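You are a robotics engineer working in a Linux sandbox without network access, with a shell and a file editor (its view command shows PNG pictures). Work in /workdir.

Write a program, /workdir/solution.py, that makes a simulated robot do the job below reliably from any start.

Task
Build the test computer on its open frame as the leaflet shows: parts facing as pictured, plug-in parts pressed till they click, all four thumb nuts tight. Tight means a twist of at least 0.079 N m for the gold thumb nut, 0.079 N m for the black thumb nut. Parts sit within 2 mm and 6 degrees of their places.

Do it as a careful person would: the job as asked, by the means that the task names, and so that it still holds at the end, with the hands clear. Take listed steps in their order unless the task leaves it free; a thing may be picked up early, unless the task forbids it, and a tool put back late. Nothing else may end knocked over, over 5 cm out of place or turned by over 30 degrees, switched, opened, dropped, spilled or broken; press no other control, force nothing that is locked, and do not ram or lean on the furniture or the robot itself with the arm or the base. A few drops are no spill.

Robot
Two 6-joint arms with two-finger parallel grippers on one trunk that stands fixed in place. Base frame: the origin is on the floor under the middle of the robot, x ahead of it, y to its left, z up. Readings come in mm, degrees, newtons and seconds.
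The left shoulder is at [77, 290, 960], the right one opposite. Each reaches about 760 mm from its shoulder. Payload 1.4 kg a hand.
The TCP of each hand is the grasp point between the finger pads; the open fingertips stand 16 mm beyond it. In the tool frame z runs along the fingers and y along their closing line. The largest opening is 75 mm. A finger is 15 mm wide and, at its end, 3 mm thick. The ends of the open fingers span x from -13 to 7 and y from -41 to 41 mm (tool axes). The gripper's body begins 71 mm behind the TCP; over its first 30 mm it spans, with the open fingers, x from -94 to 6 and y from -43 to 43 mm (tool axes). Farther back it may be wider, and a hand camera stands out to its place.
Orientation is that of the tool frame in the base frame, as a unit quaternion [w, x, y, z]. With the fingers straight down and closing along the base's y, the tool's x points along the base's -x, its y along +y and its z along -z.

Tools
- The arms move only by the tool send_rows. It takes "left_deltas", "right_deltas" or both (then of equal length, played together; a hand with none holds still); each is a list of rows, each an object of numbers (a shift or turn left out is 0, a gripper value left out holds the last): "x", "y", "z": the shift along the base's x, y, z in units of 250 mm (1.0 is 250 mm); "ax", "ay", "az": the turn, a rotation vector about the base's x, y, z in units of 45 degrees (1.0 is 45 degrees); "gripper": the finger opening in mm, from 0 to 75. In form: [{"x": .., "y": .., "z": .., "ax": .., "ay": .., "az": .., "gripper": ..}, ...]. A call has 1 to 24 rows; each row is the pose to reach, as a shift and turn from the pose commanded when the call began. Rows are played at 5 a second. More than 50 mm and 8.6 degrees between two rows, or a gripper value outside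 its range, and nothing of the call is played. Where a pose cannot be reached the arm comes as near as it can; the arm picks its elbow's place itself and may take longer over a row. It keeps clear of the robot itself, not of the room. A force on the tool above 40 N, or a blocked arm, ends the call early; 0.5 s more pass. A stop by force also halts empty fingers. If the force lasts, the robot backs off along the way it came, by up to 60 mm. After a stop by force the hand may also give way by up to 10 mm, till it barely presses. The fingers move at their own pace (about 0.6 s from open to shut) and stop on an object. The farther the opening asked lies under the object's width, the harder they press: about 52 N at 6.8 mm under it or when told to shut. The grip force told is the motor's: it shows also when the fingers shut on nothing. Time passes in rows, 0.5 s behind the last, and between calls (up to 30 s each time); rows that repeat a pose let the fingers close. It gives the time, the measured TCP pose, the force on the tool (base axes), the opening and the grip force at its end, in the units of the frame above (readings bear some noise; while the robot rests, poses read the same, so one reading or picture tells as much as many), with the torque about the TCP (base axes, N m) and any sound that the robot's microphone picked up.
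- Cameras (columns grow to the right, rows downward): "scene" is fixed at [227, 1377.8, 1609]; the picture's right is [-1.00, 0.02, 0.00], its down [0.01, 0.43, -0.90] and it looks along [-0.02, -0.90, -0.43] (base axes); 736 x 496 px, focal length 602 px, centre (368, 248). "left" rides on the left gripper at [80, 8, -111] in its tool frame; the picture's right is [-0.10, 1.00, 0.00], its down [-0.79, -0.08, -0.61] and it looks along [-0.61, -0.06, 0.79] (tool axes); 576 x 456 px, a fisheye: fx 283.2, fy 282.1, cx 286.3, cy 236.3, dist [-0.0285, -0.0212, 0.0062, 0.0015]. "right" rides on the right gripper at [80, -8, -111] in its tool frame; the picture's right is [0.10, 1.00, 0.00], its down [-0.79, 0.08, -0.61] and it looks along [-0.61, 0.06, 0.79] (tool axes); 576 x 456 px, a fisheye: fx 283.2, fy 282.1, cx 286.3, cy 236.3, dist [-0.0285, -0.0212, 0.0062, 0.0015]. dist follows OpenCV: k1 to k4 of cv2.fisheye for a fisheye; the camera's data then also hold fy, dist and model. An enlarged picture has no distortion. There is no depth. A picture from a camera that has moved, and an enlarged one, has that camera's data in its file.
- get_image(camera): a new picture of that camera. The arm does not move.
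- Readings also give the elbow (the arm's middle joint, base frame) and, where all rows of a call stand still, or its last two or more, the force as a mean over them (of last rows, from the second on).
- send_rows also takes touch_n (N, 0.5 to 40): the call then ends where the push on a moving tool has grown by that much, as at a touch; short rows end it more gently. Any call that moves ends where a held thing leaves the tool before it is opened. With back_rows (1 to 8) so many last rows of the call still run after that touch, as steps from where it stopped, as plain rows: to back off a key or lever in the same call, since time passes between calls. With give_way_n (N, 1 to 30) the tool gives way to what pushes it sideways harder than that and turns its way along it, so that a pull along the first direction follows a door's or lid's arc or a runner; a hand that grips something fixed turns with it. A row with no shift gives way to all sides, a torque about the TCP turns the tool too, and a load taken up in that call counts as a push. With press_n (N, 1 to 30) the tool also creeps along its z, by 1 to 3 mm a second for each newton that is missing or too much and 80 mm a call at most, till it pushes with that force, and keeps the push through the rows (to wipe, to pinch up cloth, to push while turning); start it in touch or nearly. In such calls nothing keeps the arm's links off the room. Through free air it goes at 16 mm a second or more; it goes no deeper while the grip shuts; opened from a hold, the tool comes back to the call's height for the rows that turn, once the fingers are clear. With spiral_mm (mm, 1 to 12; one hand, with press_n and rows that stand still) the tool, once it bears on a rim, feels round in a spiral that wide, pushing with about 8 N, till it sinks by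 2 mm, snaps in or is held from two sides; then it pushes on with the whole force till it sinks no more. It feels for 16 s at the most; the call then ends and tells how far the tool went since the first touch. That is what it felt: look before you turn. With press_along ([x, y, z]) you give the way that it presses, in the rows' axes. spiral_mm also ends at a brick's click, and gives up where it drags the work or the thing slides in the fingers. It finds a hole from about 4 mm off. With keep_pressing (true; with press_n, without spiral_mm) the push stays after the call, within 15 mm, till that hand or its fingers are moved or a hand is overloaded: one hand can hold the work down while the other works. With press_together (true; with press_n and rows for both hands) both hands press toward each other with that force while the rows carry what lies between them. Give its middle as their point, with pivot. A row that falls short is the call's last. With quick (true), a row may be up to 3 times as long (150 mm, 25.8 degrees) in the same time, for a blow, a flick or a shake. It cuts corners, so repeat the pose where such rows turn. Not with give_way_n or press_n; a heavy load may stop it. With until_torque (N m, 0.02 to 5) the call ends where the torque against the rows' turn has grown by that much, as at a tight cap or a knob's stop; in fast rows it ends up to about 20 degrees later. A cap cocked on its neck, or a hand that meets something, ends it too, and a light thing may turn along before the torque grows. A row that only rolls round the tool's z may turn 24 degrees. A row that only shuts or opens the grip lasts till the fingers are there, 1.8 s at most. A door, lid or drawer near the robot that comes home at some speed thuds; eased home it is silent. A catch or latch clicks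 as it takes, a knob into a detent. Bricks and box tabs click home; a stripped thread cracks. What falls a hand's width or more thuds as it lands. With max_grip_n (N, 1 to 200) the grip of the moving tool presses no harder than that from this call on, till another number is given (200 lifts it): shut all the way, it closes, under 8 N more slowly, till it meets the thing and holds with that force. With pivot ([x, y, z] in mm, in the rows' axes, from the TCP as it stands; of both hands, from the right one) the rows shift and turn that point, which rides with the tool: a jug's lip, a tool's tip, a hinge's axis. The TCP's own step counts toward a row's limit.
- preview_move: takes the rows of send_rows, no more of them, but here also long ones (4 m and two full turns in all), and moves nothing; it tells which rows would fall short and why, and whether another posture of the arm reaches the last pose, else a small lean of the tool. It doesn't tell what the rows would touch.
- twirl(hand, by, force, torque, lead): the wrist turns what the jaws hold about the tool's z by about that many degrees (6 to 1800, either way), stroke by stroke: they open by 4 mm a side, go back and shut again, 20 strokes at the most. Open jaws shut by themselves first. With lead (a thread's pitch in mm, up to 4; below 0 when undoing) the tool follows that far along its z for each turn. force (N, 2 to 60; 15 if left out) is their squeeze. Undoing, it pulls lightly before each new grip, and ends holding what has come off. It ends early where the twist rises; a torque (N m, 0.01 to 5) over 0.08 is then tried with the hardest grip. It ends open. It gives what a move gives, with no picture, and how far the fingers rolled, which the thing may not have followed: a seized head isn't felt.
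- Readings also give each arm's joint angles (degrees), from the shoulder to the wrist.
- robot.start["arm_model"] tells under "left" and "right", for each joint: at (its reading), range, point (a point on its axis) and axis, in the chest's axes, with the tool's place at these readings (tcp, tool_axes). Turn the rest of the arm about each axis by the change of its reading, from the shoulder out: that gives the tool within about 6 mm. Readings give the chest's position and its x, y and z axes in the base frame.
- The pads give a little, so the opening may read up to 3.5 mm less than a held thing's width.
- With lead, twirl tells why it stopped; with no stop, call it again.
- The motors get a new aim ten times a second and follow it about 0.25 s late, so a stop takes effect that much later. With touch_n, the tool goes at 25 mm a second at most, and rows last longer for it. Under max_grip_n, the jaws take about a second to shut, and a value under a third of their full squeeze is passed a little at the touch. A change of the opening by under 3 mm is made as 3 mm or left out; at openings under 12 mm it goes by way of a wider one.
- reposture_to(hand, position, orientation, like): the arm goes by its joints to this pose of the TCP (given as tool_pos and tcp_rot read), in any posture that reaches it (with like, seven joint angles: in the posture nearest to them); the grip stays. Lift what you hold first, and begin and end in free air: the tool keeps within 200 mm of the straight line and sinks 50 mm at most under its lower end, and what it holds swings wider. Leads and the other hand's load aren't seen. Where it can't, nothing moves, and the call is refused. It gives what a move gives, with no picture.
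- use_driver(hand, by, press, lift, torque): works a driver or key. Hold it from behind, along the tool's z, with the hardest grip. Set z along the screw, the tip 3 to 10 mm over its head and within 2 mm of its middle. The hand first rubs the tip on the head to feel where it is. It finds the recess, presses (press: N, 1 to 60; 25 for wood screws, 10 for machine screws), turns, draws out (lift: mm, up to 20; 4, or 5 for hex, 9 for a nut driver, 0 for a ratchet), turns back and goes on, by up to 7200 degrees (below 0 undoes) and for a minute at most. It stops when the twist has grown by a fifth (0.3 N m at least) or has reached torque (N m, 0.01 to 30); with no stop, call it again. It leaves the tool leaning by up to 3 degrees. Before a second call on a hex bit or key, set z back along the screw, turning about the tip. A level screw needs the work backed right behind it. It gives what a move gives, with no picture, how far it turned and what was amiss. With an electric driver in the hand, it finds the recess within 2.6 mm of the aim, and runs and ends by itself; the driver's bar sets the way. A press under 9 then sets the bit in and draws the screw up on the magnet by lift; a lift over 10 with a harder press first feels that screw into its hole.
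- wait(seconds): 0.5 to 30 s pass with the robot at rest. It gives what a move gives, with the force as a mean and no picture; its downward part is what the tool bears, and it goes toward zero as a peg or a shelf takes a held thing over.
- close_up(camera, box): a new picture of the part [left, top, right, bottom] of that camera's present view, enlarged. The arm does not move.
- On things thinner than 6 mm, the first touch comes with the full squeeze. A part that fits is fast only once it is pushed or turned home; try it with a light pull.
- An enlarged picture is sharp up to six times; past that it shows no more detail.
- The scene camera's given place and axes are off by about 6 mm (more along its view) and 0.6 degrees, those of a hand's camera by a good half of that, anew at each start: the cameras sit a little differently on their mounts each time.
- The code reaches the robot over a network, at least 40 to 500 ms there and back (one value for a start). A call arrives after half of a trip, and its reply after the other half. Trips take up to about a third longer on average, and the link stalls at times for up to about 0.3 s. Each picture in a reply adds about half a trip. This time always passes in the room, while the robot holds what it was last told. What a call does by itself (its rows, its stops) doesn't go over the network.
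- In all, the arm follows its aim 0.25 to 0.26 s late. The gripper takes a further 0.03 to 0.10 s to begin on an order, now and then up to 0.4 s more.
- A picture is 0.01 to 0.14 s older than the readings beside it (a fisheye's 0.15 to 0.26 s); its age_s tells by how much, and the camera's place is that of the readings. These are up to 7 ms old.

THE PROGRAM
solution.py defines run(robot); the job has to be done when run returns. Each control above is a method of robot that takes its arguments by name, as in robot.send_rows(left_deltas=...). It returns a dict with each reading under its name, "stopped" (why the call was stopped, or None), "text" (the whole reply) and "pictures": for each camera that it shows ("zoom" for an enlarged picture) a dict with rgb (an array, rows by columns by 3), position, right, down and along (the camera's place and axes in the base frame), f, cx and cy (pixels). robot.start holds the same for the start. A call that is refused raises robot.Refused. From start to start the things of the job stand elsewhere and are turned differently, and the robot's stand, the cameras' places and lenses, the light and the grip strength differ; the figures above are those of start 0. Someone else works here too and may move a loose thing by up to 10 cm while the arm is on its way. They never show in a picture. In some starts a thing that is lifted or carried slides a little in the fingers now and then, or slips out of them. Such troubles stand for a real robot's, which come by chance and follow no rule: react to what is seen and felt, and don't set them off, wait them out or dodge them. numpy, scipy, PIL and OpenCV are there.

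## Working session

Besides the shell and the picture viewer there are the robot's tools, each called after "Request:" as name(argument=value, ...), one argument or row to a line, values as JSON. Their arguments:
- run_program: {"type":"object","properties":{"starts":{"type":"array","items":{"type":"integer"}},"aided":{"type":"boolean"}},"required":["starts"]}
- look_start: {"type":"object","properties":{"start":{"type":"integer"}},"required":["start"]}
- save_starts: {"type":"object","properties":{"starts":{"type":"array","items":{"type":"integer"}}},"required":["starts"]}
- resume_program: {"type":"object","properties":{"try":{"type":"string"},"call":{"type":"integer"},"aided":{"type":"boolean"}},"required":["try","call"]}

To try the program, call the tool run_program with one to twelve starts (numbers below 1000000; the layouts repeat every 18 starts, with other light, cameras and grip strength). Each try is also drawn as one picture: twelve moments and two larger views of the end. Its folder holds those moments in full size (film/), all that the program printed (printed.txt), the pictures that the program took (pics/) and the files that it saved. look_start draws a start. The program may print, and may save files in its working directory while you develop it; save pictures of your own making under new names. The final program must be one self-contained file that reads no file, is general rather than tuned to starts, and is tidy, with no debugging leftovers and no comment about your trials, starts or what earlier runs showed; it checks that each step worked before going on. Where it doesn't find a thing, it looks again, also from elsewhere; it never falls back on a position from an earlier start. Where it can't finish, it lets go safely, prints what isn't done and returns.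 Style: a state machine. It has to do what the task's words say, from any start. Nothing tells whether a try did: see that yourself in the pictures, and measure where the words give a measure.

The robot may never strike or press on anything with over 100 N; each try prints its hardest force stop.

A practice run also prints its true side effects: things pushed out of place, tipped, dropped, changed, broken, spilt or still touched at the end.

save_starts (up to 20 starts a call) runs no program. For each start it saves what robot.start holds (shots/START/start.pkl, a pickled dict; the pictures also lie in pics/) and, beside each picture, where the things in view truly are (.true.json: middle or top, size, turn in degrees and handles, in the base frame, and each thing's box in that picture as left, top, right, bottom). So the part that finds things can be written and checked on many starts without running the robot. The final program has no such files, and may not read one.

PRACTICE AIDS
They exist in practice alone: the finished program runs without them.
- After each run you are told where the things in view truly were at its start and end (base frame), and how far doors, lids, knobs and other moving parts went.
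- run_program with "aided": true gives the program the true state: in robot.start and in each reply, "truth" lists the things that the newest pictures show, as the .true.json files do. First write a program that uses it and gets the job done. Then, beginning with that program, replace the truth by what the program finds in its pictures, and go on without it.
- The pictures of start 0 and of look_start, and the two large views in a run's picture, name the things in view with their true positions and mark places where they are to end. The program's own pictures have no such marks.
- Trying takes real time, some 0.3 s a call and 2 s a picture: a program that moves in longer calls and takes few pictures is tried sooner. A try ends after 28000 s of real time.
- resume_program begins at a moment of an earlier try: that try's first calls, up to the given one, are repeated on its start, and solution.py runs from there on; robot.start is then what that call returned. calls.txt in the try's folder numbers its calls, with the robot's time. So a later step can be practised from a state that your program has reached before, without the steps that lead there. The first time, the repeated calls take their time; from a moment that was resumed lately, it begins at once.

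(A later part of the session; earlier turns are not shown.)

```bash
cd /workdir && cat src/i_skills.py
```

```text
# ---------------------------------------------------------------------- goals

class Seat:
    """Where a part belongs. rim: how far above it the part meets its socket. early: how far above it to let go."""

    good_enough = 10.0

    def __init__(self, computer, name, local, rim, forces=(5,), early=0.0):
        self.computer, self.name, self.local, self.rim, self.forces, self.early = computer, name, local, rim, forces, early
        self.screwed, self.clicked, self.presses = "nut" in name, len(forces) == 1, 2

    def poses(self, kind):
        count = 24 if kind.repeats > 4 else kind.repeats
        return np.array([self.computer.pose @ self.local @ pose(axes=rz(360 * k / count)) for k in range(count)])

    def options(self, planner, thing, grasps):
        """The poses that count as seated, with the cost and finger room for each arm and grasp."""
        places = self.poses(thing.kind)
        released = np.array([raised(place, 3.5 if self.screwed else self.early) for place in places])
        relief = planner.relief(thing, extra=[(thing.shape, released[0])])
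        costs, rooms = planner.standing_costs(grasps, released, relief, 3.0, 2.0)
        if self.screwed:
            costs = np.max([np.roll(costs, steps, axis=0) for steps in range(7)], axis=0)
        return places, costs, rooms


class Aside:
    """Any free place on the bench outside a banned region."""

    good_enough = 40.0

    def __init__(self, banned):
        self.banned = banned

    def options(self, planner, thing, grasps):
        relief = planner.relief(thing)
        places = planner.bench_places(thing.kind, relief, thing.kind.rests, self.banned)
        costs, rooms = planner.standing_costs(grasps, places, relief)
        return places, costs + 6.0 * (places[:, 2, 2] < 0.9)[:, None, None], rooms


def seats(computer):
    """The leaflet's steps in their order."""
    def on_board(x, y, z):
        return pose(np.add(BOARD_ON_FRAME, (x, y, z)))

    x, y = CPU_AT
    firm = (6, 12, 18, 23, 27)
    steps = [("mainboard", on_board(0, 0, 0), 9.3),
             *(("gold nut", on_board(-HOLE_SPREAD, side * HOLE_SPREAD, 0), 7.7, (), 8.5) for side in (1, -1)),
             ("processor", on_board(x, y, 3.8), 2.0),
             ("contact frame", on_board(x, y, 5.9), 13.7),
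             ("heat sink", on_board(-13, 53, 1), 3.8, firm),
             *(("black nut", on_board(x, y + side * STUD_SPREAD, 12.9), 6.7, (), 6.5) for side in (1, -1)),
             ("power module", on_board(-4, -76, 1), 9.9, firm),
             *(("memory", on_board(slot, 0, 1), 5.9, firm) for slot in (-44, -63)),
             ("cooler", on_board(x, y, 7.6), 5.3, firm),
             ("fan", on_board(x + CRADLE_AT[0], y, 7.6 + CRADLE_AT[2] + 40), 18.0, firm),
             ("button", pose((-62, -99, PLATE_TOP)), 5.2, firm),
             ("drive", pose((35, -101, PLATE_TOP + 1)), 21.0, firm),
             ("card", on_board(16, 76, 1), 9.3, firm)]
    return [Seat(computer, *step) for step in steps]


# --------------------------------------------------------------------- skills

SLIDING, SLIPPED = variances((0.2, 0.05, 0.2, 0.1, 0.5, 0.1)), variances((5.0, 0.7, 5.0, 2.0, 14.0, 2.0))
STANDING, NUDGED = variances((0.1, 0.1, 0.02, 0.02, 0.02, 0.05)), variances((6.0, 6.0, 0.2, 0.1, 0.1, 3.0))
TOPPLED = variances((3.0, 3.0, 3.0, 6.0, 6.0, 5.0))
OUTLOOKS = (((400, 430, 1000), 10, 5), ((400, 150, 1000), -20, 5), ((500, 130, 990), -25, 20), ((520, 380, 990), -15, 20))


def settled(kind, frame, floor):
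    """The resting pose nearest to a pose."""
    best = None
    for rest, k in itertools.product(kind.rests, range(kind.repeats)):
        rest = rest @ pose(axes=rz(360 * k / kind.repeats))
        swing = frame[:3, :3] @ rest[:3, :3].T
        if best is None or swing[2, 2] > best[0]:
            best = swing[2, 2], pose(axes=rz(heading(swing))) @ rest
    return shifted(best[1], np.r_[(apply(frame, kind.centre) - apply(best[1], kind.centre))[:2], floor])


class Skills:
    """What the hands can do, each with a check that it worked."""

    def __init__(self, scene):
        self.scene, self.planner, self.arms = scene, Planner(scene), scene.arms

    # ---- moving and looking

    def travel(self, arm, q):
        if self.scene.bench.local is None or not arm.oriented:
            arm.follow([q])
        else:
            arm.follow(self.planner.way(arm, q), 40.0 if arm.load is None else 30.0)

    def go(self, arm, tool):
        self.travel(arm, within_range(arm.calibration.exact(tool)))

    def park(self, arm):
        if np.abs(arm.goal - arm.resting).max() > 1.0:
            self.travel(arm, arm.resting)

    def make_way(self, arm):
        """Sends the other arm out of the way."""
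        self.park(self.arms[arm is self.arms[0]])

    def look_from(self, arm, outlook, first=False):
        (x, y, z), yaw, pitch = outlook
        mirror = arm.chain.mirror
        self.make_way(arm)
        self.travel(arm, arm.chain.joints(pose((x, y * mirror, z), hand_axes(yaw * mirror, pitch))))
        if arm.load is None and arm.opening < 70:
            arm.grip(75)
        if not arm.oriented:
            self.scene.calibrate(arm)
        if first:
            self.scene.orient(arm)
        if arm.oriented:
            self.scene.scan(arm)

    def look_over(self, point, swing=0.0):
        """Scans the surroundings of a point with the nearer hand."""
        arm = min(self.arms, key=lambda arm: norm((point - arm.chain.base)[:2]))
        way = (point - arm.chain.base) * (1, 1, 0)
        x, y, _ = arm.chain.base + unit(way) * np.clip(norm(way), 330, 500)
        yaw, pitch = math.degrees(math.atan2(way[1], way[0])) + swing, np.interp(norm(way), (420, 600), (5, 22))
        self.look_from(arm, ((max(x, 330), y * arm.chain.mirror, BENCH_TOP + 195), yaw * arm.chain.mirror, pitch))

    def get_clear(self, arm):
        """Brings a hand up out of whatever it was at, and finds out whether it still holds its load."""
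        if arm.load is not None:
            arm.grip(0)
            if arm.opening < arm.load.width - 4.5:
                self.lose(arm)
        if arm.load is None and 3 < arm.opening < 70:
            arm.grip(arm.opening + 5)
        if arm.tool[2, 3] < BENCH_TOP + 185:
            self.withdraw(arm, 45.0)

    # ---- taking and leaving

    def pick(self, move, thing):
        """Takes a thing from above. False if it turns out to lie otherwise than planned."""
        arm, scene = move.arm, self.scene
        self.make_way(arm)
        if arm.opening < 70:
            arm.grip(75)
        self.go(arm, raised(thing.pose @ move.grasp, self.headroom(thing, move.grasp)))
        scene.belief.loosen(thing, variances((1.0, 1.0, 0.1, 0.2, 0.2, 2.0)))
        if not self.scene.look_at(arm, thing):
            thing.forget()
            return False
        grasp = Grasps([move.grasp], [move.width], [0.0])
        costs, rooms = self.planner.standing_costs(grasp, thing.pose[None], self.planner.relief())
        if not np.isfinite(costs[0, self.arms.index(arm), 0]) or gap(move.place, thing.pose)[0] > 15:
            return False
        arm.grip(move.width + 2 * Relief.GAPS[rooms[0, 0]])
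        arm.slide(raised(thing.pose @ move.grasp, 12.0))
        self.close_on(arm, thing, move.grasp, move.width, 10.0 * UP)
        arm.slide(raised(arm.tool, 35.0), 8.0)
        self.check_hold(arm)
        return True

    def headroom(self, thing, grasp):
        """How far to raise a grasp so that the fingers are over the thing."""
        tips = apply(thing.pose @ grasp, (0, 0, TIP))
        return max(apply(thing.pose, thing.shape.corners)[:, 2].max() - tips[2] + 18.0, 35.0)

    def close_on(self, arm, thing, grasp, width, back):
        """Brings the open fingers round a thing and takes it."""
        self.pinch(arm, thing, grasp, width, back)
        held = inverse(thing.pose) @ arm.tool
        square = turn(np.degrees(np.cross(held[:3, 1], grasp[:3, 1]))) if thing.kind.repeats <= 4 else np.eye(3)
        held = pose(held[:3, 3] + grasp[:3, 1] * ((grasp[:3, 3] - held[:3, 3]) @ grasp[:3, 1]), square @ held[:3, :3])
        thing.put(inverse(held), variances((1.6, 0.5, 1.4, 1.2, 3.0, 1.2)), arm)
        arm.load, thing.width = thing, width

    def pinch(self, arm, thing, grasp, width, back):
        depth = min(1.0, 0.06 * np.ptp(thing.shape.corners, axis=0).min() + 0.3)
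        for attempt in range(7):
            arm.approach(thing.pose @ grasp, back)
            if attempt == 0 and not self.scene.look_at(arm, thing):
                raise Trouble(f"the {thing.name} is not between the fingers")
            miss = (inverse(thing.pose @ grasp) @ arm.tool)[:3, 3]
            trace("close_on miss", miss)
            if np.all(np.abs(miss) < np.array([1.5, 1.5, depth]) * (1 + 0.15 * attempt)):
                break
        arm.grip(0)
        trace("gripped", arm.opening, width)
        if not -4.0 < arm.opening - width < 2.5:
            arm.grip(width + 12)
            raise Trouble(f"the fingers shut to {arm.opening:.0f} mm on the {thing.name}")

    def check_hold(self, arm):
        thing = arm.load
        if arm.opening < thing.width - 4.5:
            raise Trouble(f"the {thing.name} slipped out of the fingers")

    def lose(self, arm):
        arm.load.forget()
        arm.load = None

    def let_go(self, arm, opening, spread=(1.0, 1.0, 1.0, 1.5, 1.5, 2.0)):
        thing, place = arm.load, arm.load.pose
        arm.grip(opening)
        thing.put(place, variances(spread))
        arm.load = None

    def put_down(self, move):
        arm, thing = move.arm, move.arm.load
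        self.make_way(arm)
        self.go(arm, raised(move.place, 22.0) @ inverse(thing.local))
        self.check_hold(arm)
        self.scene.belief.loosen(thing, SLIDING)
        self.scene.look_at(arm, thing, 0.4)
        arm.approach(raised(move.place, 4.0) @ inverse(thing.local), 10.0 * UP)
        arm.slide(raised(move.place, -2.5) @ inverse(thing.local), 2.5)
        self.ease(arm)
        self.let_go(arm, move.opening)
        thing.local = settled(thing.kind, thing.local, apply(move.place, thing.shape.corners)[:, 2].min())
        self.withdraw(arm, self.headroom(thing, inverse(thing.pose) @ arm.tool))

    def hand_over(self, move, thing):
        giver, taker, scene = thing.hand, move.arm, self.scene
        self.make_way(giver)
        self.go(giver, move.place @ inverse(thing.local))
        self.check_hold(giver)
        scene.belief.loosen(thing, SLIDING)
        scene.look_at(giver, thing, 0.4)
        taker.grip(move.opening)
        self.go(taker, thing.pose @ move.grasp @ pose((0, 0, -55)))
        if not scene.look_at(taker, thing, 0.4):
            raise Trouble(f"the {taker.side} hand does not see the {thing.name} in the other one")
        taker.slide(thing.pose @ move.grasp @ pose((0, 0, -12)))
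        width = thing.width
        self.close_on(taker, thing, move.grasp, move.width, -10.0 * taker.tool[:3, 2])
        giver.load = None
        taker.slide(taker.tool)
        giver.grip(width + 14)
        giver.slide(giver.tool @ pose((0, 0, -55)), 10.0)
        self.park(giver)
        self.check_hold(taker)

    def draw(self, move):
        """Draws the frame along by one of its studs."""
        arm, scene, frame = move.arm, self.scene, self.scene.computer
        self.make_way(arm)
        self.go(arm, raised(frame.pose @ move.grasp, 35.0))
        if not scene.look_at(arm, frame):
            frame.forget()
            raise Trouble("the frame is not where it was")
        arm.grip(move.opening)
        arm.slide(raised(frame.pose @ move.grasp, 12.0))
        self.pinch(arm, frame, move.grasp, move.width, 10.0 * UP)
        start, tips = arm.tool, (0, 0, TIP - 4)
        arm.haul(arm.line(start, shifted(start, move.shift)), 15.0 * unit(move.shift), tips)
        trace("drawn", move.shift, apply(arm.tool, tips) - apply(start, tips), gap(start, arm.tool), arm.force, arm.opening)
        arm.push(arm.tool, np.zeros(3), tips)
        shift = (apply(arm.tool, tips) - apply(start, tips)) * (1, 1, 0)
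        stud = min(STUDS, key=lambda stud: norm(move.grasp[:2, 3] - stud))
        frame.put(self.planner.towed(frame.pose, stud, shift)[-1], variances((6, 6, 0.2, 0.1, 0.1, 5)))
        arm.grip(move.opening)
        self.withdraw(arm, 60.0)
        arm.grip(75)
        if not scene.measure(arm, scene.picture(arm), frame):
            frame.forget()

    def ease(self, arm):
        arm.push(arm.tool, -2.0 * UP, apply(arm.load.local, arm.load.shape.middle), 3)

    def withdraw(self, arm, height=40.0):
        arm.slide(raised(arm.tool, height), 8.0)

    # ---- fitting

    def place(self, seat):
        return self.scene.computer.pose @ seat.local

    def miss(self, thing, seat):
        """The largest sideways error at the lower corners of a part, and their least and greatest height."""
        feet = thing.shape.corners[thing.shape.corners[:, 2] < thing.shape.low[2] + 0.5]
        if thing.kind.repeats > 4:
            feet = feet.mean(0, keepdims=True)
        errors = apply(inverse(self.place(seat)) @ thing.pose, feet) - feet
        return errors[np.hypot(errors[:, 0], errors[:, 1]).argmax(), :2], np.array([errors[:, 2].min(), errors[:, 2].max()])

    def sight_in(self, arm, thing, seat):
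        """Measures a part and the computer in one picture."""
        scene = self.scene
        points = apply(thing.pose, thing.shape.corners)
        points = np.vstack([points[points[:, 2] < points[:, 2].min() + 70], self.place(seat)[:3, 3]])
        view = scene.zoom(arm, points, 22.0) if thing.shape.radius < 100 else scene.picture(arm)
        if not self.follow(arm, view, scene.computer, STANDING, NUDGED):
            raise Trouble("the computer is not where it was")
        if not self.follow(arm, view, thing, *((SLIDING, SLIPPED) if thing.hand else (STANDING, TOPPLED))):
            raise Trouble(f"the {thing.name} is not seen where it should be")

    def follow(self, arm, view, thing, *changes):
        """Measures a thing that may have moved a little or, failing that, a good deal."""
        for change in changes:
            self.scene.belief.loosen(thing, change)
            if self.scene.measure(arm, view, thing, 0.34 if thing.hand and thing.shape.radius < 20 else 0.42):
                return True
        return False

    def hover(self, arm, thing, seat):
        """Brings a held part just over its socket."""
        for attempt in range(4):
            arm.approach(raised(self.place(seat), seat.rim + 2.5) @ inverse(thing.local), 10.0 * UP)
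            if attempt == 0:
                self.check_hold(arm)
                self.sight_in(arm, thing, seat)
            across, heights = self.miss(thing, seat)
            trace("hover", across, heights.min(), heights.max(), arm.goal - arm.posture.q)
            if norm(across) < 1.0 + 0.2 * attempt:
                return

    def lower(self, arm, thing, seat, height):
        """Aims a held part at a height over its place."""
        arm.slide(raised(self.place(seat), height) @ inverse(thing.local), 2.5)
        trace("lower", *self.miss(thing, seat), arm.force, arm.heard)

    def bear_down(self, arm, thing, seat, force):
        """Presses a held part straight down where it stands."""
        arm.push(arm.tool, -force * UP, apply(thing.local, (0, 0, thing.shape.low[2])))
        trace("bear", force, *self.miss(thing, seat), arm.force, arm.heard)

    def inside(self, thing, seat):
        across, heights = self.miss(thing, seat)
        if seat.rim < 3.0:
            return norm(across) < 1.2 and heights.max() < seat.rim + 0.3
        return norm(across) < 2.2 and heights.max() < seat.rim - min(2.2, 0.4 * seat.rim)

    def carry_to(self, arm, thing, seat):
        self.make_way(arm)
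        self.go(arm, raised(self.place(seat), seat.rim + 16.0) @ inverse(thing.local))
        self.check_hold(arm)
        self.sight_in(arm, thing, seat)

    def insert(self, arm, thing, seat):
        """Gets a held part into its socket, feeling round for it if it lands on the rim."""
        for radius in (1.5, 2.0, 2.0, 2.5, 3.0):
            self.hover(arm, thing, seat)
            self.lower(arm, thing, seat, seat.rim - 3.0)
            if not self.inside(thing, seat):
                self.bear_down(arm, thing, seat, 4.0)
            if not self.inside(thing, seat):
                foot = apply(thing.local, (0, 0, thing.shape.low[2]))
                arm.stir(raised(self.place(seat), seat.rim - 1.0) @ inverse(thing.local), radius, 4.0, foot)
                trace("stir", *self.miss(thing, seat), arm.force, arm.heard)
            if self.inside(thing, seat):
                return
        raise Trouble(f"the {thing.name} does not go into its place")

    def press_home(self, arm, thing, seat):
        """Presses a held part ever harder until it clicks."""
        for force in seat.forces:
            if not arm.clicks:
                self.bear_down(arm, thing, seat, force)

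    def fit(self, move, seat):
        """Sets a held part into its place and lets go of it."""
        arm, thing = move.arm, move.arm.load
        self.carry_to(arm, thing, seat)
        arm.clicks = 0
        self.insert(arm, thing, seat)
        self.lower(arm, thing, seat, seat.early - 1.5)
        self.press_home(arm, thing, seat)
        seat.clicked |= arm.clicks > 0
        self.ease(arm)
        self.let_go(arm, move.opening)
        self.withdraw(arm, self.headroom(thing, inverse(thing.pose) @ arm.tool))

    def press(self, thing, seat):
        """Presses a part that stands in its socket with the fingertips until it clicks."""
        arm, grasp, opening = self.planner.prod(thing)
        self.make_way(arm)
        self.go(arm, raised(thing.pose @ grasp, 25.0))
        self.sight_in(arm, thing, seat)
        arm.grip(opening)
        self.settle(arm, lambda: raised(thing.pose @ grasp, 3.0), 8.0 * UP)
        arm.clicks, tips = 0, np.array([0.0, 0.0, TIP])
        arm.slide(raised(thing.pose @ grasp, -1.0), 2.5)
        for force in (6, 14, 21, 27, 32, 35):
            if not arm.clicks:
                arm.push(arm.tool, -force * UP, tips)
                trace("press", force, (inverse(self.place(seat)) @ arm.tool @ inverse(grasp))[:3, 3], arm.force, arm.heard)
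        seat.clicked |= arm.clicks > 0
        arm.push(arm.tool, np.zeros(3), tips, 3)
        self.withdraw(arm, 25.0)
        self.scene.belief.loosen(thing, variances((0.5, 0.5, 2.0, 1.0, 1.0, 0.5)))
        return arm

    def settle(self, arm, target, back):
        """Comes to a pose again and again until the hand is close to it."""
        for attempt in range(4):
            arm.approach(target(), back)
            if norm((arm.tool - target())[:2, 3]) < 1.2 + 0.3 * attempt:
                return

    # ---- thumb nuts

    def orbit(self, arm, tool, middle, relief):
        """How far a hand can go round a vertical axis from a pose: clockwise (below zero) and the other way."""
        angles = np.arange(-240, 241, 10)
        tools = np.array([turned_about(tool, middle, rz(angle)) for angle in angles])
        q = arm.calibration.roughly(tools)
        free = (leeway(q) > 5) & np.isfinite(self.planner.reach_costs(arm, tools)) & (q[:, 2] > 38)
        free &= (relief.room(tools, np.full(len(tools), 15.0)) >= 0) & (np.abs(q[:, 5] - q[24, 5]) < np.abs(angles) + 60)
        return angles[(angles < 0) & ~free].max(initial=-250) + 10, angles[(angles > 0) & ~free].min(initial=250) - 10

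    def start_nut(self, arm, thing, seat):
        """Gets a held nut onto its stud and turns it until it holds against a light pull."""
        for _ in range(3):
            self.insert(arm, thing, seat)
            start, middle = arm.tool, thing.pose[:3, 3]
            angle = max(self.orbit(arm, raised(start, 6.0), middle, self.planner.relief())[0], -120)
            arm.spin(start, angle, 7.0, -4.0 * UP, middle)
            low = self.miss(thing, seat)[1].max()
            arm.push(arm.tool, 6.0 * UP, np.zeros(3))
            high = self.miss(thing, seat)[1].max()
            trace("start nut", angle, low, high, arm.force)
            if high < low + 1.8 and low < seat.rim - 2.0:
                self.ease(arm)
                return
            self.withdraw(arm, 12.0)
            arm.spin(arm.tool, -angle, 12.0)
        raise Trouble(f"the {thing.name} does not catch its thread")

    def strokes(self, arm, thing, seat):
        """The hand pose at the end of the longest handy stroke round a nut's place, and that stroke's angle."""
        middle, relief, best = self.place(seat)[:3, 3], self.planner.relief(thing), None
        way = middle - arm.chain.base
        for pitch in (0, 10, 20, 30, 40):
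            axes = hand_axes(math.degrees(math.atan2(way[1], way[0])), pitch)
            tool = pose(middle + UP * (seat.early + 3.0 + 0.06 * pitch) - axes[:, 2] * (TIP - 3.0), axes)
            first, last = self.orbit(arm, tool, middle, relief)
            if best is None or last - first - 1.5 * pitch > best[0]:
                best = last - first - 1.5 * pitch, turned_about(tool, middle, rz(first)), last - first
        if best[2] < 40:
            raise Trouble(f"the {arm.side} hand cannot go round the {thing.name}")
        return best[1:]

    def run_down(self, arm, thing, seat):
        """Turns a started nut stroke by stroke until the wrist feels it tight."""
        middle = self.place(seat)[:3, 3]
        end, angle = self.strokes(arm, thing, seat)
        trace("strokes", end[2, 2], angle)
        self.turn_to(arm, end, middle)
        hard = 0
        for _ in range(math.ceil(3400 / angle)):
            arm.spin(end, angle, 22.0, middle=middle, opening=21.0)
            arm.spin(turned_about(end, middle, rz(angle)), -angle, 18.0, middle=middle, opening=0.0)
            lag, torque = arm.chain.mirror * (arm.posture.q[5] - arm.aim[5]), -arm.moment @ arm.tool[:3, 2]
            trace("stroke", lag, torque, arm.opening, (arm.tool - end)[:3, 3], arm.heard)
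            if arm.opening < 10.0:
                raise Trouble(f"the {thing.name} has left its stud")
            hard = hard + 1 if lag > 1.15 or lag > 0.8 and torque > 0.1 else 0
            if hard == 2:
                return
        raise Trouble(f"the {thing.name} does not get tight")

    def turn_to(self, arm, tool, middle):
        """Takes open fingers that stand round a nut to another such pose."""
        self.withdraw(arm, 18.0)
        arm.follow([arm.calibration.exact(raised(tool, 18.0))])
        arm.approach(raised(tool, 9.0), 9.0 * UP)
        arm.slide(tool, 3.0)

    def fasten(self, move, seat):
        arm, thing = move.arm, move.arm.load
        self.carry_to(arm, thing, seat)
        self.start_nut(arm, thing, seat)
        self.let_go(arm, 21.0)
        self.run_down(arm, thing, seat)
        arm.grip(21.0)
        thing.put(self.place(seat), variances((0.3, 0.3, 1.5, 0.5, 0.5, 1.0)))
        seat.clicked = True
        self.withdraw(arm, 25.0)

    def inspect(self, arm, thing, seat):
        """Looks at a part that has been let go of. Gives its sideways error and its height over its place."""
        arm.grip(75)
        self.sight_in(arm, thing, seat)
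        across, heights = self.miss(thing, seat)
        trace("inspect", across, heights.min(), heights.max())
        return norm(across), heights.max()

    def join(self, thing, seat):
        """Makes a fitted part one with the computer."""
        computer = self.scene.computer
        computer.shape = joined([(computer.shape, pose()), (thing.shape, seat.local)])
        computer.kind = Kind(computer.shape, GREEN, 0.0, rests=[pose()])
        self.scene.things.remove(thing)
        thing.local = None
```

```bash
cd /workdir && cat src/j_job.py src/f_arm.py dev/go.py
```

```text
# ------------------------------------------------------------------- the job

class Job:
    """The build as a state machine. Each state is a method that gives the name of the next one."""

    PATIENCE = 8

    def __init__(self, robot):
        self.robot, self.scene = robot, Scene(robot)
        self.skills = Skills(self.scene)
        self.planner, self.arms = self.skills.planner, self.scene.arms
        self.steps = seats(self.scene.computer)
        self.goal = self.thing = self.move = self.hand = self.berth = self.failed = None
        self.pulls, self.start_afresh = 8, False
        self.state, self.troubles, self.searches, self.shunned = "survey", 0, 0, []

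    def advance(self):
        try:
            self.state = getattr(self, self.state)()
        except (Trouble, self.robot.Refused) as trouble:
            print(f"Trouble in '{self.state}': {trouble}")
            self.troubles, self.failed = self.troubles + 1, self.state
            self.state = None if self.state == "finish" else "recover" if self.troubles < self.PATIENCE else "finish"

    def survey(self):
        for arm in self.arms:
            self.skills.park(arm)
        for arm, outlook in itertools.product(self.arms, OUTLOOKS):
            self.skills.look_from(arm, outlook, first=True)
        return "choose"

    def choose(self):
        """Takes up the next step of the leaflet, once the frame stands within easy reach."""
        if not self.steps:
            return "finish"
        self.goal = self.steps[0]
        if self.scene.computer.local is None or (self.searches < 3 and self.strays()):
            return "search"
        if self.start_afresh and any(arm.load for arm in self.arms):
            self.goal = Aside(None)
            return self.decide([])
        self.start_afresh = False
        if self.pulls:
            return "arrange"
        things = [thing for thing in self.scene.named(self.goal.name) if thing.local is not None]
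        return self.decide(things) if things else "search"

    def strays(self):
        """Where things were last that have since gone missing."""
        return [thing.last for thing in self.scene.things if thing.local is None and thing.last is not None]

    def decide(self, things):
        """Plans for the one of some things that is easiest to bring to the goal."""
        held = [arm.load for arm in self.arms if arm.load is not None]
        moves = [(self.planner.plan(thing, self.goal, self.shunned), thing) for thing in held or things]
        self.move, self.thing = min(moves, key=lambda entry: entry[0].cost if entry[0] else np.inf)
        trace("choose", self.thing.name, *((self.move.action, self.move.arm.side, self.move.cost, self.move.opening, (self.move.place @ self.move.grasp)[:3, 2], self.move.place[:3, 3]) if self.move else ()))
        return self.move.action if self.move else "coax"

    def arrange(self):
        """Clears the way for the frame and plans the next pull at it."""
        computer = self.scene.computer
        self.berth = self.planner.berth() if self.berth is None else self.berth
        lane = self.planner.lane(self.berth, 22.0)
        things = [thing for thing in self.scene.placed() if thing is not computer and self.scene.is_loose(thing)
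                  and lane.distance(apply(thing.pose, thing.shape.corners)).min() <= 0.0]
        if gap(computer.pose, self.berth)[0] > 22.0 or any(arm.load for arm in self.arms):
            if things or any(arm.load for arm in self.arms):
                self.goal = Aside(Relief([(lane, pose())]))
                return self.decide(things)
            self.move = self.planner.pull(self.berth)
            trace("pull", gap(computer.pose, self.berth), *((self.move.arm.side, self.move.shift, self.move.grasp[:3, 3]) if self.move else ()))
            if self.move is not None:
                self.pulls -= 1
                return "draw"
        self.pulls = 0
        return "choose"

    def draw(self):
        self.skills.draw(self.move)
        return "choose"

    def search(self):
        """Looks round for a thing that has gone missing: first where it was last, then from another place each time."""
        self.searches += 1
        if self.searches > 24:
            raise Trouble(f"no {self.goal.name} is to be seen")
        if self.strays() and self.searches % 10 in (1, 2):
            self.skills.look_over(self.strays()[0], (0, 50, -50)[self.searches % 3])
        else:
            (x, y, z), yaw, pitch = OUTLOOKS[self.searches // 2 % len(OUTLOOKS)]
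            self.skills.look_from(self.arms[self.searches % 2], ((x, y, z - 2 * self.searches), yaw + 2 * self.searches - 20, pitch))
        return "choose"

    def coax(self):
        raise Trouble(f"the {self.thing.name} cannot be got hold of")

    def pick(self):
        self.skills.pick(self.move, self.thing)
        return "choose"

    def put_down(self):
        self.skills.put_down(self.move)
        return "choose"

    def hand_over(self):
        self.skills.hand_over(self.move, self.thing)
        return "choose"

    def deliver(self):
        if isinstance(self.goal, Aside):
            return "put_down"
        self.goal.local, self.hand = inverse(self.scene.computer.pose) @ self.move.place, self.move.arm
        (self.skills.fasten if self.goal.screwed else self.skills.fit)(self.move, self.goal)
        return "check"

    def check(self):
        across, height = self.skills.inspect(self.hand, self.thing, self.goal)
        if not self.goal.clicked and across < 2.5 and height < self.goal.rim and self.goal.presses:
            return "press"
        if across > 2.0 or height > 2.0:
            raise Trouble(f"the {self.thing.name} does not sit right")
        self.skills.join(self.thing, self.goal)
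        self.steps.pop(0)
        self.troubles, self.searches, self.shunned = 0, 0, []
        return "choose"

    def press(self):
        self.goal.presses -= 1
        self.hand = self.skills.press(self.thing, self.goal)
        return "check"

    def recover(self):
        """Gets the hands clear and has the next try go another way."""
        if self.move is not None and self.failed in ("pick", "hand_over", "draw"):
            self.shunned.append((self.move.arm, self.move.grasp))
        for arm in self.arms:
            self.skills.get_clear(arm)
        self.start_afresh = self.troubles % 2 == 0
        return "choose"

    def finish(self):
        for step in self.steps:
            print(f"Not done: the {step.name}")
        for arm in self.arms:
            self.skills.park(arm)


def run(robot):
    job = Job(robot)
    while job.state is not None:
        job.advance()


# ---------------------------------------------------------------------- arms

class Trouble(Exception):
    """A step did not go as it should."""


class Arm:
    """One arm. Poses given to it are true ones: it allows for calibration, friction, load and soft joints."""

    STIFFNESS = np.array([80.0, 80.0, 80.0, 10.0, 10.0, 10.0]) * 1000 * np.pi / 180
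    LAG = np.array([0.25, 0.75, 0.6, 0.55, 0.45, 0.33])
    RUN_UP = np.array([0.35, 0.8, 0.8, 0.8, 0.7, 0.7])

    def __init__(self, robot, side, belief):
        self.robot, self.side, self.chain = robot, side, Chain(side)
        self.posture, self.clicks = Posture(np.zeros(6), np.zeros(6)), 0
        self.note(robot.start)
        self.aim = self.posture.q.copy()
        self.lens = View(robot.start["pictures"][side])
        self.calibration = Calibration(self.chain, inverse(self.chain.tool(self.aim)) @ self.lens.read, belief)
        self.leads = np.array([-self.LAG, self.LAG])
        self.resting = self.chain.joints(pose((350, 430 * self.chain.mirror, 1000), hand_axes(10 * self.chain.mirror, 8)))
        self.goal, self.load, self.gain, self.oriented = self.aim.copy(), None, np.ones(3), False

    @property
    def tool(self):
        return self.calibration.tool(self.posture)

    @property
    def eye(self):
        return self.calibration.eye(self.posture)

    def note(self, reply):
        w, x, y, z = reply[self.side + "_tcp_rot"]
        self.posture.q = self.chain.joints(pose(reply[self.side + "_tool_pos"], Rotation.from_quat((x, y, z, w)).as_matrix()))
        self.opening, self.force = reply[self.side + "_gripper_width"], np.array(reply[self.side + "_ft_force"])
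        self.moment = np.array(reply[self.side + "_moment"])
        self.reply, self.heard = reply, " ".join(line for line in reply["text"].splitlines() if line.startswith("heard"))
        self.clicks += "click" in self.heard or "snap" in self.heard

    def picture(self, box=None):
        if box is None:
            picture = self.robot.get_image(camera=self.side)["pictures"][self.side]
        else:
            picture = self.robot.close_up(camera=self.side, box=[float(edge) for edge in box])["pictures"]["zoom"]
        view = View(picture, gain=self.gain)
        self.posture.q = self.chain.joints(view.read @ inverse(self.calibration.mount))
        self.calibration.wander(1.0)
        view.eye = self.eye
        return view

    def yielding(self, q, force, point):
        """Degrees that the joints give way to a force at a point in the tool frame."""
        points, hinges, tool = self.chain.links(q)
        return (np.cross(apply(tool, point) - points, force) * hinges).sum(1) / self.STIFFNESS

    def command(self, q, way):
        """The joint command under which the arm stops at q when it comes from a given side."""
        aim = q + self.leads.mean(0) + way * (self.leads[1] - self.leads[0]) / 2
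        if self.load is not None:
            aim = aim + self.yielding(q, UP * self.load.kind.weight, apply(self.load.local, self.load.kind.centre))
        return aim

    def play(self, aims, opening=None, **options):
        """Sends joint commands as rows."""
        aims = [np.clip(aim, np.maximum(JOINT_LOW, (-180, -180, 16, -180, -180, -180)) + 0.1, JOINT_HIGH - 0.1) for aim in aims]
        while aims:
            part, aims, start = aims[:24], aims[24:], self.chain.tool(self.aim)
            steps = [np.r_[(tool[:3, 3] - start[:3, 3]) / 250, turn_of(tool[:3, :3] @ start[:3, :3].T) / 45]
                     for tool in map(self.chain.tool, part)]
            rows = [dict(zip(("x", "y", "z", "ax", "ay", "az"), map(float, step))) for step in steps]
            if opening is not None:
                rows[0]["gripper"] = opening
            self.note(self.robot.send_rows(**{self.side + "_deltas": rows}, **options))
            self.calibration.wander(np.abs(part[-1] - self.aim).max())
            for aim in part:
                self.posture.trend = np.clip(self.posture.trend + (aim - self.aim) / self.LAG, -1, 1)
                self.aim = aim
            if self.reply["stopped"] or "out of reach" in self.reply["text"]:
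                reason = self.reply["stopped"] or "out of reach"
                self.relax()
                raise Trouble(f"the {self.side} arm was stopped: {reason}")

    def relax(self):
        """Makes the present pose the commanded one."""
        self.aim, self.goal = self.posture.q.copy(), self.posture.q.copy()
        tool = self.chain.tool(self.aim)
        x, y, z, w = Rotation.from_matrix(tool[:3, :3]).as_quat()
        self.note(self.robot.reposture_to(hand=self.side, position=tool[:3, 3].tolist(), orientation=[w, x, y, z]))

    def timed(self, aims, speed):
        """Rows along a string of commands that start and end gently. speed: millimetres a row at the most."""
        aims = np.array([self.aim, *aims])
        shares = np.linspace(0, 1, 9)[1:, None]
        fine = np.vstack([aims[:1], *(a + shares * (b - a) for a, b in zip(aims, aims[1:]))])
        tools = [self.chain.tool(q) for q in fine]
        steps = [gap(a, b) for a, b in zip(tools, tools[1:])]
        clock = np.cumsum([0.0] + [max(far / speed, wide / min(7.5, speed / 3)) + 1e-9 for far, wide in steps])
        count = math.ceil(clock[-1]) + 2
        pace = np.minimum(np.minimum(np.arange(1, count + 1), np.arange(count, 0, -1)), 3.0)
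        pace = np.full(count, 1.0) if count < 5 else pace
        while clock[-1] * pace.max() / pace.sum() > 1.0:
            pace = np.insert(pace, len(pace) // 2, pace.max())
        moments = np.cumsum(pace) / pace.sum() * clock[-1]
        rows = np.stack([np.interp(moments, clock, joint) for joint in fine.T], 1)
        return [*rows, rows[-1]]

    def commands(self, path):
        """Commands for a string of joint positions, each leading in the direction in which the joint moves."""
        aims, way, last = [], self.posture.trend, self.goal
        for q in path:
            way = np.clip(way + (q - last) / 0.1, -1, 1)
            aims.append(self.command(q, way))
            last = q
        return aims

    def follow(self, path, speed=40.0):
        self.play(self.timed(self.commands(path), speed))
        self.goal = path[-1]

    def line(self, start, end):
        """Joint positions along the straight way between two poses."""
        count = math.ceil(max(gap(start, end)) / 8) + 1
        path = [self.calibration.exact(blend(start, end, share)) for share in np.linspace(0, 1, count + 1)[1:]]
        return [within_range(q) for q in path]

    def slide(self, tool, speed=12.0):
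        self.follow(self.line(self.tool, tool), speed)

    def approach(self, tool, back):
        """Comes to a pose from a little way back, with every joint running up from a known side."""
        start = within_range(self.calibration.exact(shifted(tool, back)))
        step = self.calibration.exact(tool) - start
        way = np.where(np.abs(step) > 0.15, np.sign(step), (1, 1, 1, 1, 1, self.chain.mirror))
        q = self.calibration.exact(tool, way)
        behind = q - way * np.maximum(np.abs(step), self.RUN_UP)
        first, second, last = self.command(behind, -way), self.command(behind, way), self.command(q, way)
        count = max(4, math.ceil(norm(back) / 6))
        rows = self.timed([first], 15.0) + [second + (last - second) * share for share in np.linspace(0, 1, count + 1)]
        self.play([*rows, last])
        self.goal, side = q, (way > 0).astype(int)
        effect = self.chain.jacobian(q) * np.repeat((1.0, 2.5), 3)[:, None]
        miss = np.clip(np.linalg.solve(effect.T @ effect + 0.8 * np.eye(6), effect.T @ effect @ (q - self.posture.q)), -1, 1)
        self.leads[side, np.arange(6)] += 0.5 * miss
        self.leads[1 - side, np.arange(6)] += 0.2 * miss
        self.leads = np.clip(self.leads, [-2.4 * self.LAG, 0 * self.LAG], [0 * self.LAG, 2.4 * self.LAG])

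    def push(self, tool, force, point, rows=5):
        """Aims at a pose and leans toward it with a force that acts at a point in the tool frame."""
        q = self.calibration.exact(tool)
        aim = self.command(q, np.zeros(6)) + self.yielding(q, force, point)
        self.play([self.aim + (aim - self.aim) * share for share in (*np.linspace(0, 1, rows + 1)[1:], 1.0)])
        self.goal = self.posture.q.copy()

    def haul(self, path, force, point):
        """Moves along joint positions against a force."""
        forces = np.broadcast_to(force, (len(path), 3))
        aims = [aim + self.yielding(q, load, point) for aim, q, load in zip(self.commands(path), path, forces)]
        self.play(self.timed(aims, 6.0))
        self.goal = self.posture.q.copy()

    def stir(self, tool, radius, force, point):
        """Presses down at a pose while going round it in ever smaller circles."""
        angles = np.radians(np.arange(0, 22 * 50, 50))
        ways = np.c_[np.cos(angles), np.sin(angles), 0 * angles]
        sizes = np.linspace(1.0, 0.25, len(ways))
        path = [self.calibration.exact(shifted(tool, radius * size * way)) for size, way in zip(sizes, ways)]
        forces = [force * (0.25 * size * np.cross(UP, way) - UP) for size, way in zip(sizes, ways)]
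        aims = [aim + self.yielding(q, load, point) for aim, q, load in zip(self.commands(path), path, forces)]
        q = self.calibration.exact(tool)
        self.play([*aims, *[self.command(q, np.zeros(6)) + self.yielding(q, -force * UP, point)] * 2])
        self.goal = self.posture.q.copy()

    def spin(self, tool, angle, step, force=np.zeros(3), middle=None, opening=None):
        """Turns the hand from a pose about a vertical axis, by so many degrees a row, after setting the fingers."""
        count, middle = math.ceil(abs(angle) / step), tool[:3, 3] if middle is None else middle
        shares = np.r_[0.5, np.arange(1.5, count + 1), count + 1] / (count + 1)
        path = [self.calibration.exact(turned_about(tool, middle, rz(angle * share))) for share in shares]
        aims = [aim + self.yielding(q, force, np.zeros(3)) for aim, q in zip(self.commands(path), path)]
        self.play([self.aim] * (opening is not None) + [*aims, aims[-1]], opening, quick=step > 7)
        self.goal = path[-1]

    def grip(self, opening):
        self.note(self.robot.send_rows(**{self.side + "_deltas": [{"gripper": float(np.clip(opening, 0, 75))}] * 2}))


def within_range(q):
    return np.clip(q, np.maximum(JOINT_LOW, (-180, -180, 18, -180, -180, -180)), JOINT_HIGH)
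OPT={}
def run(robot):
    if 'at' in OPT:
        robot,job=restore(robot,*(which(robot,OPT['at']) if isinstance(OPT['at'],list) else OPT['at'])); fresh(job)
        if 'state' in OPT: job.state=OPT['state']
        if 'prep' in OPT: OPT['prep'](job)
    else:
        robot=Proxy(robot); job=Job(robot)
    drive(robot,job,until=OPT.get('until'),stop_on_trouble=OPT.get('stop',False),skip=OPT.get('skip',()))
```

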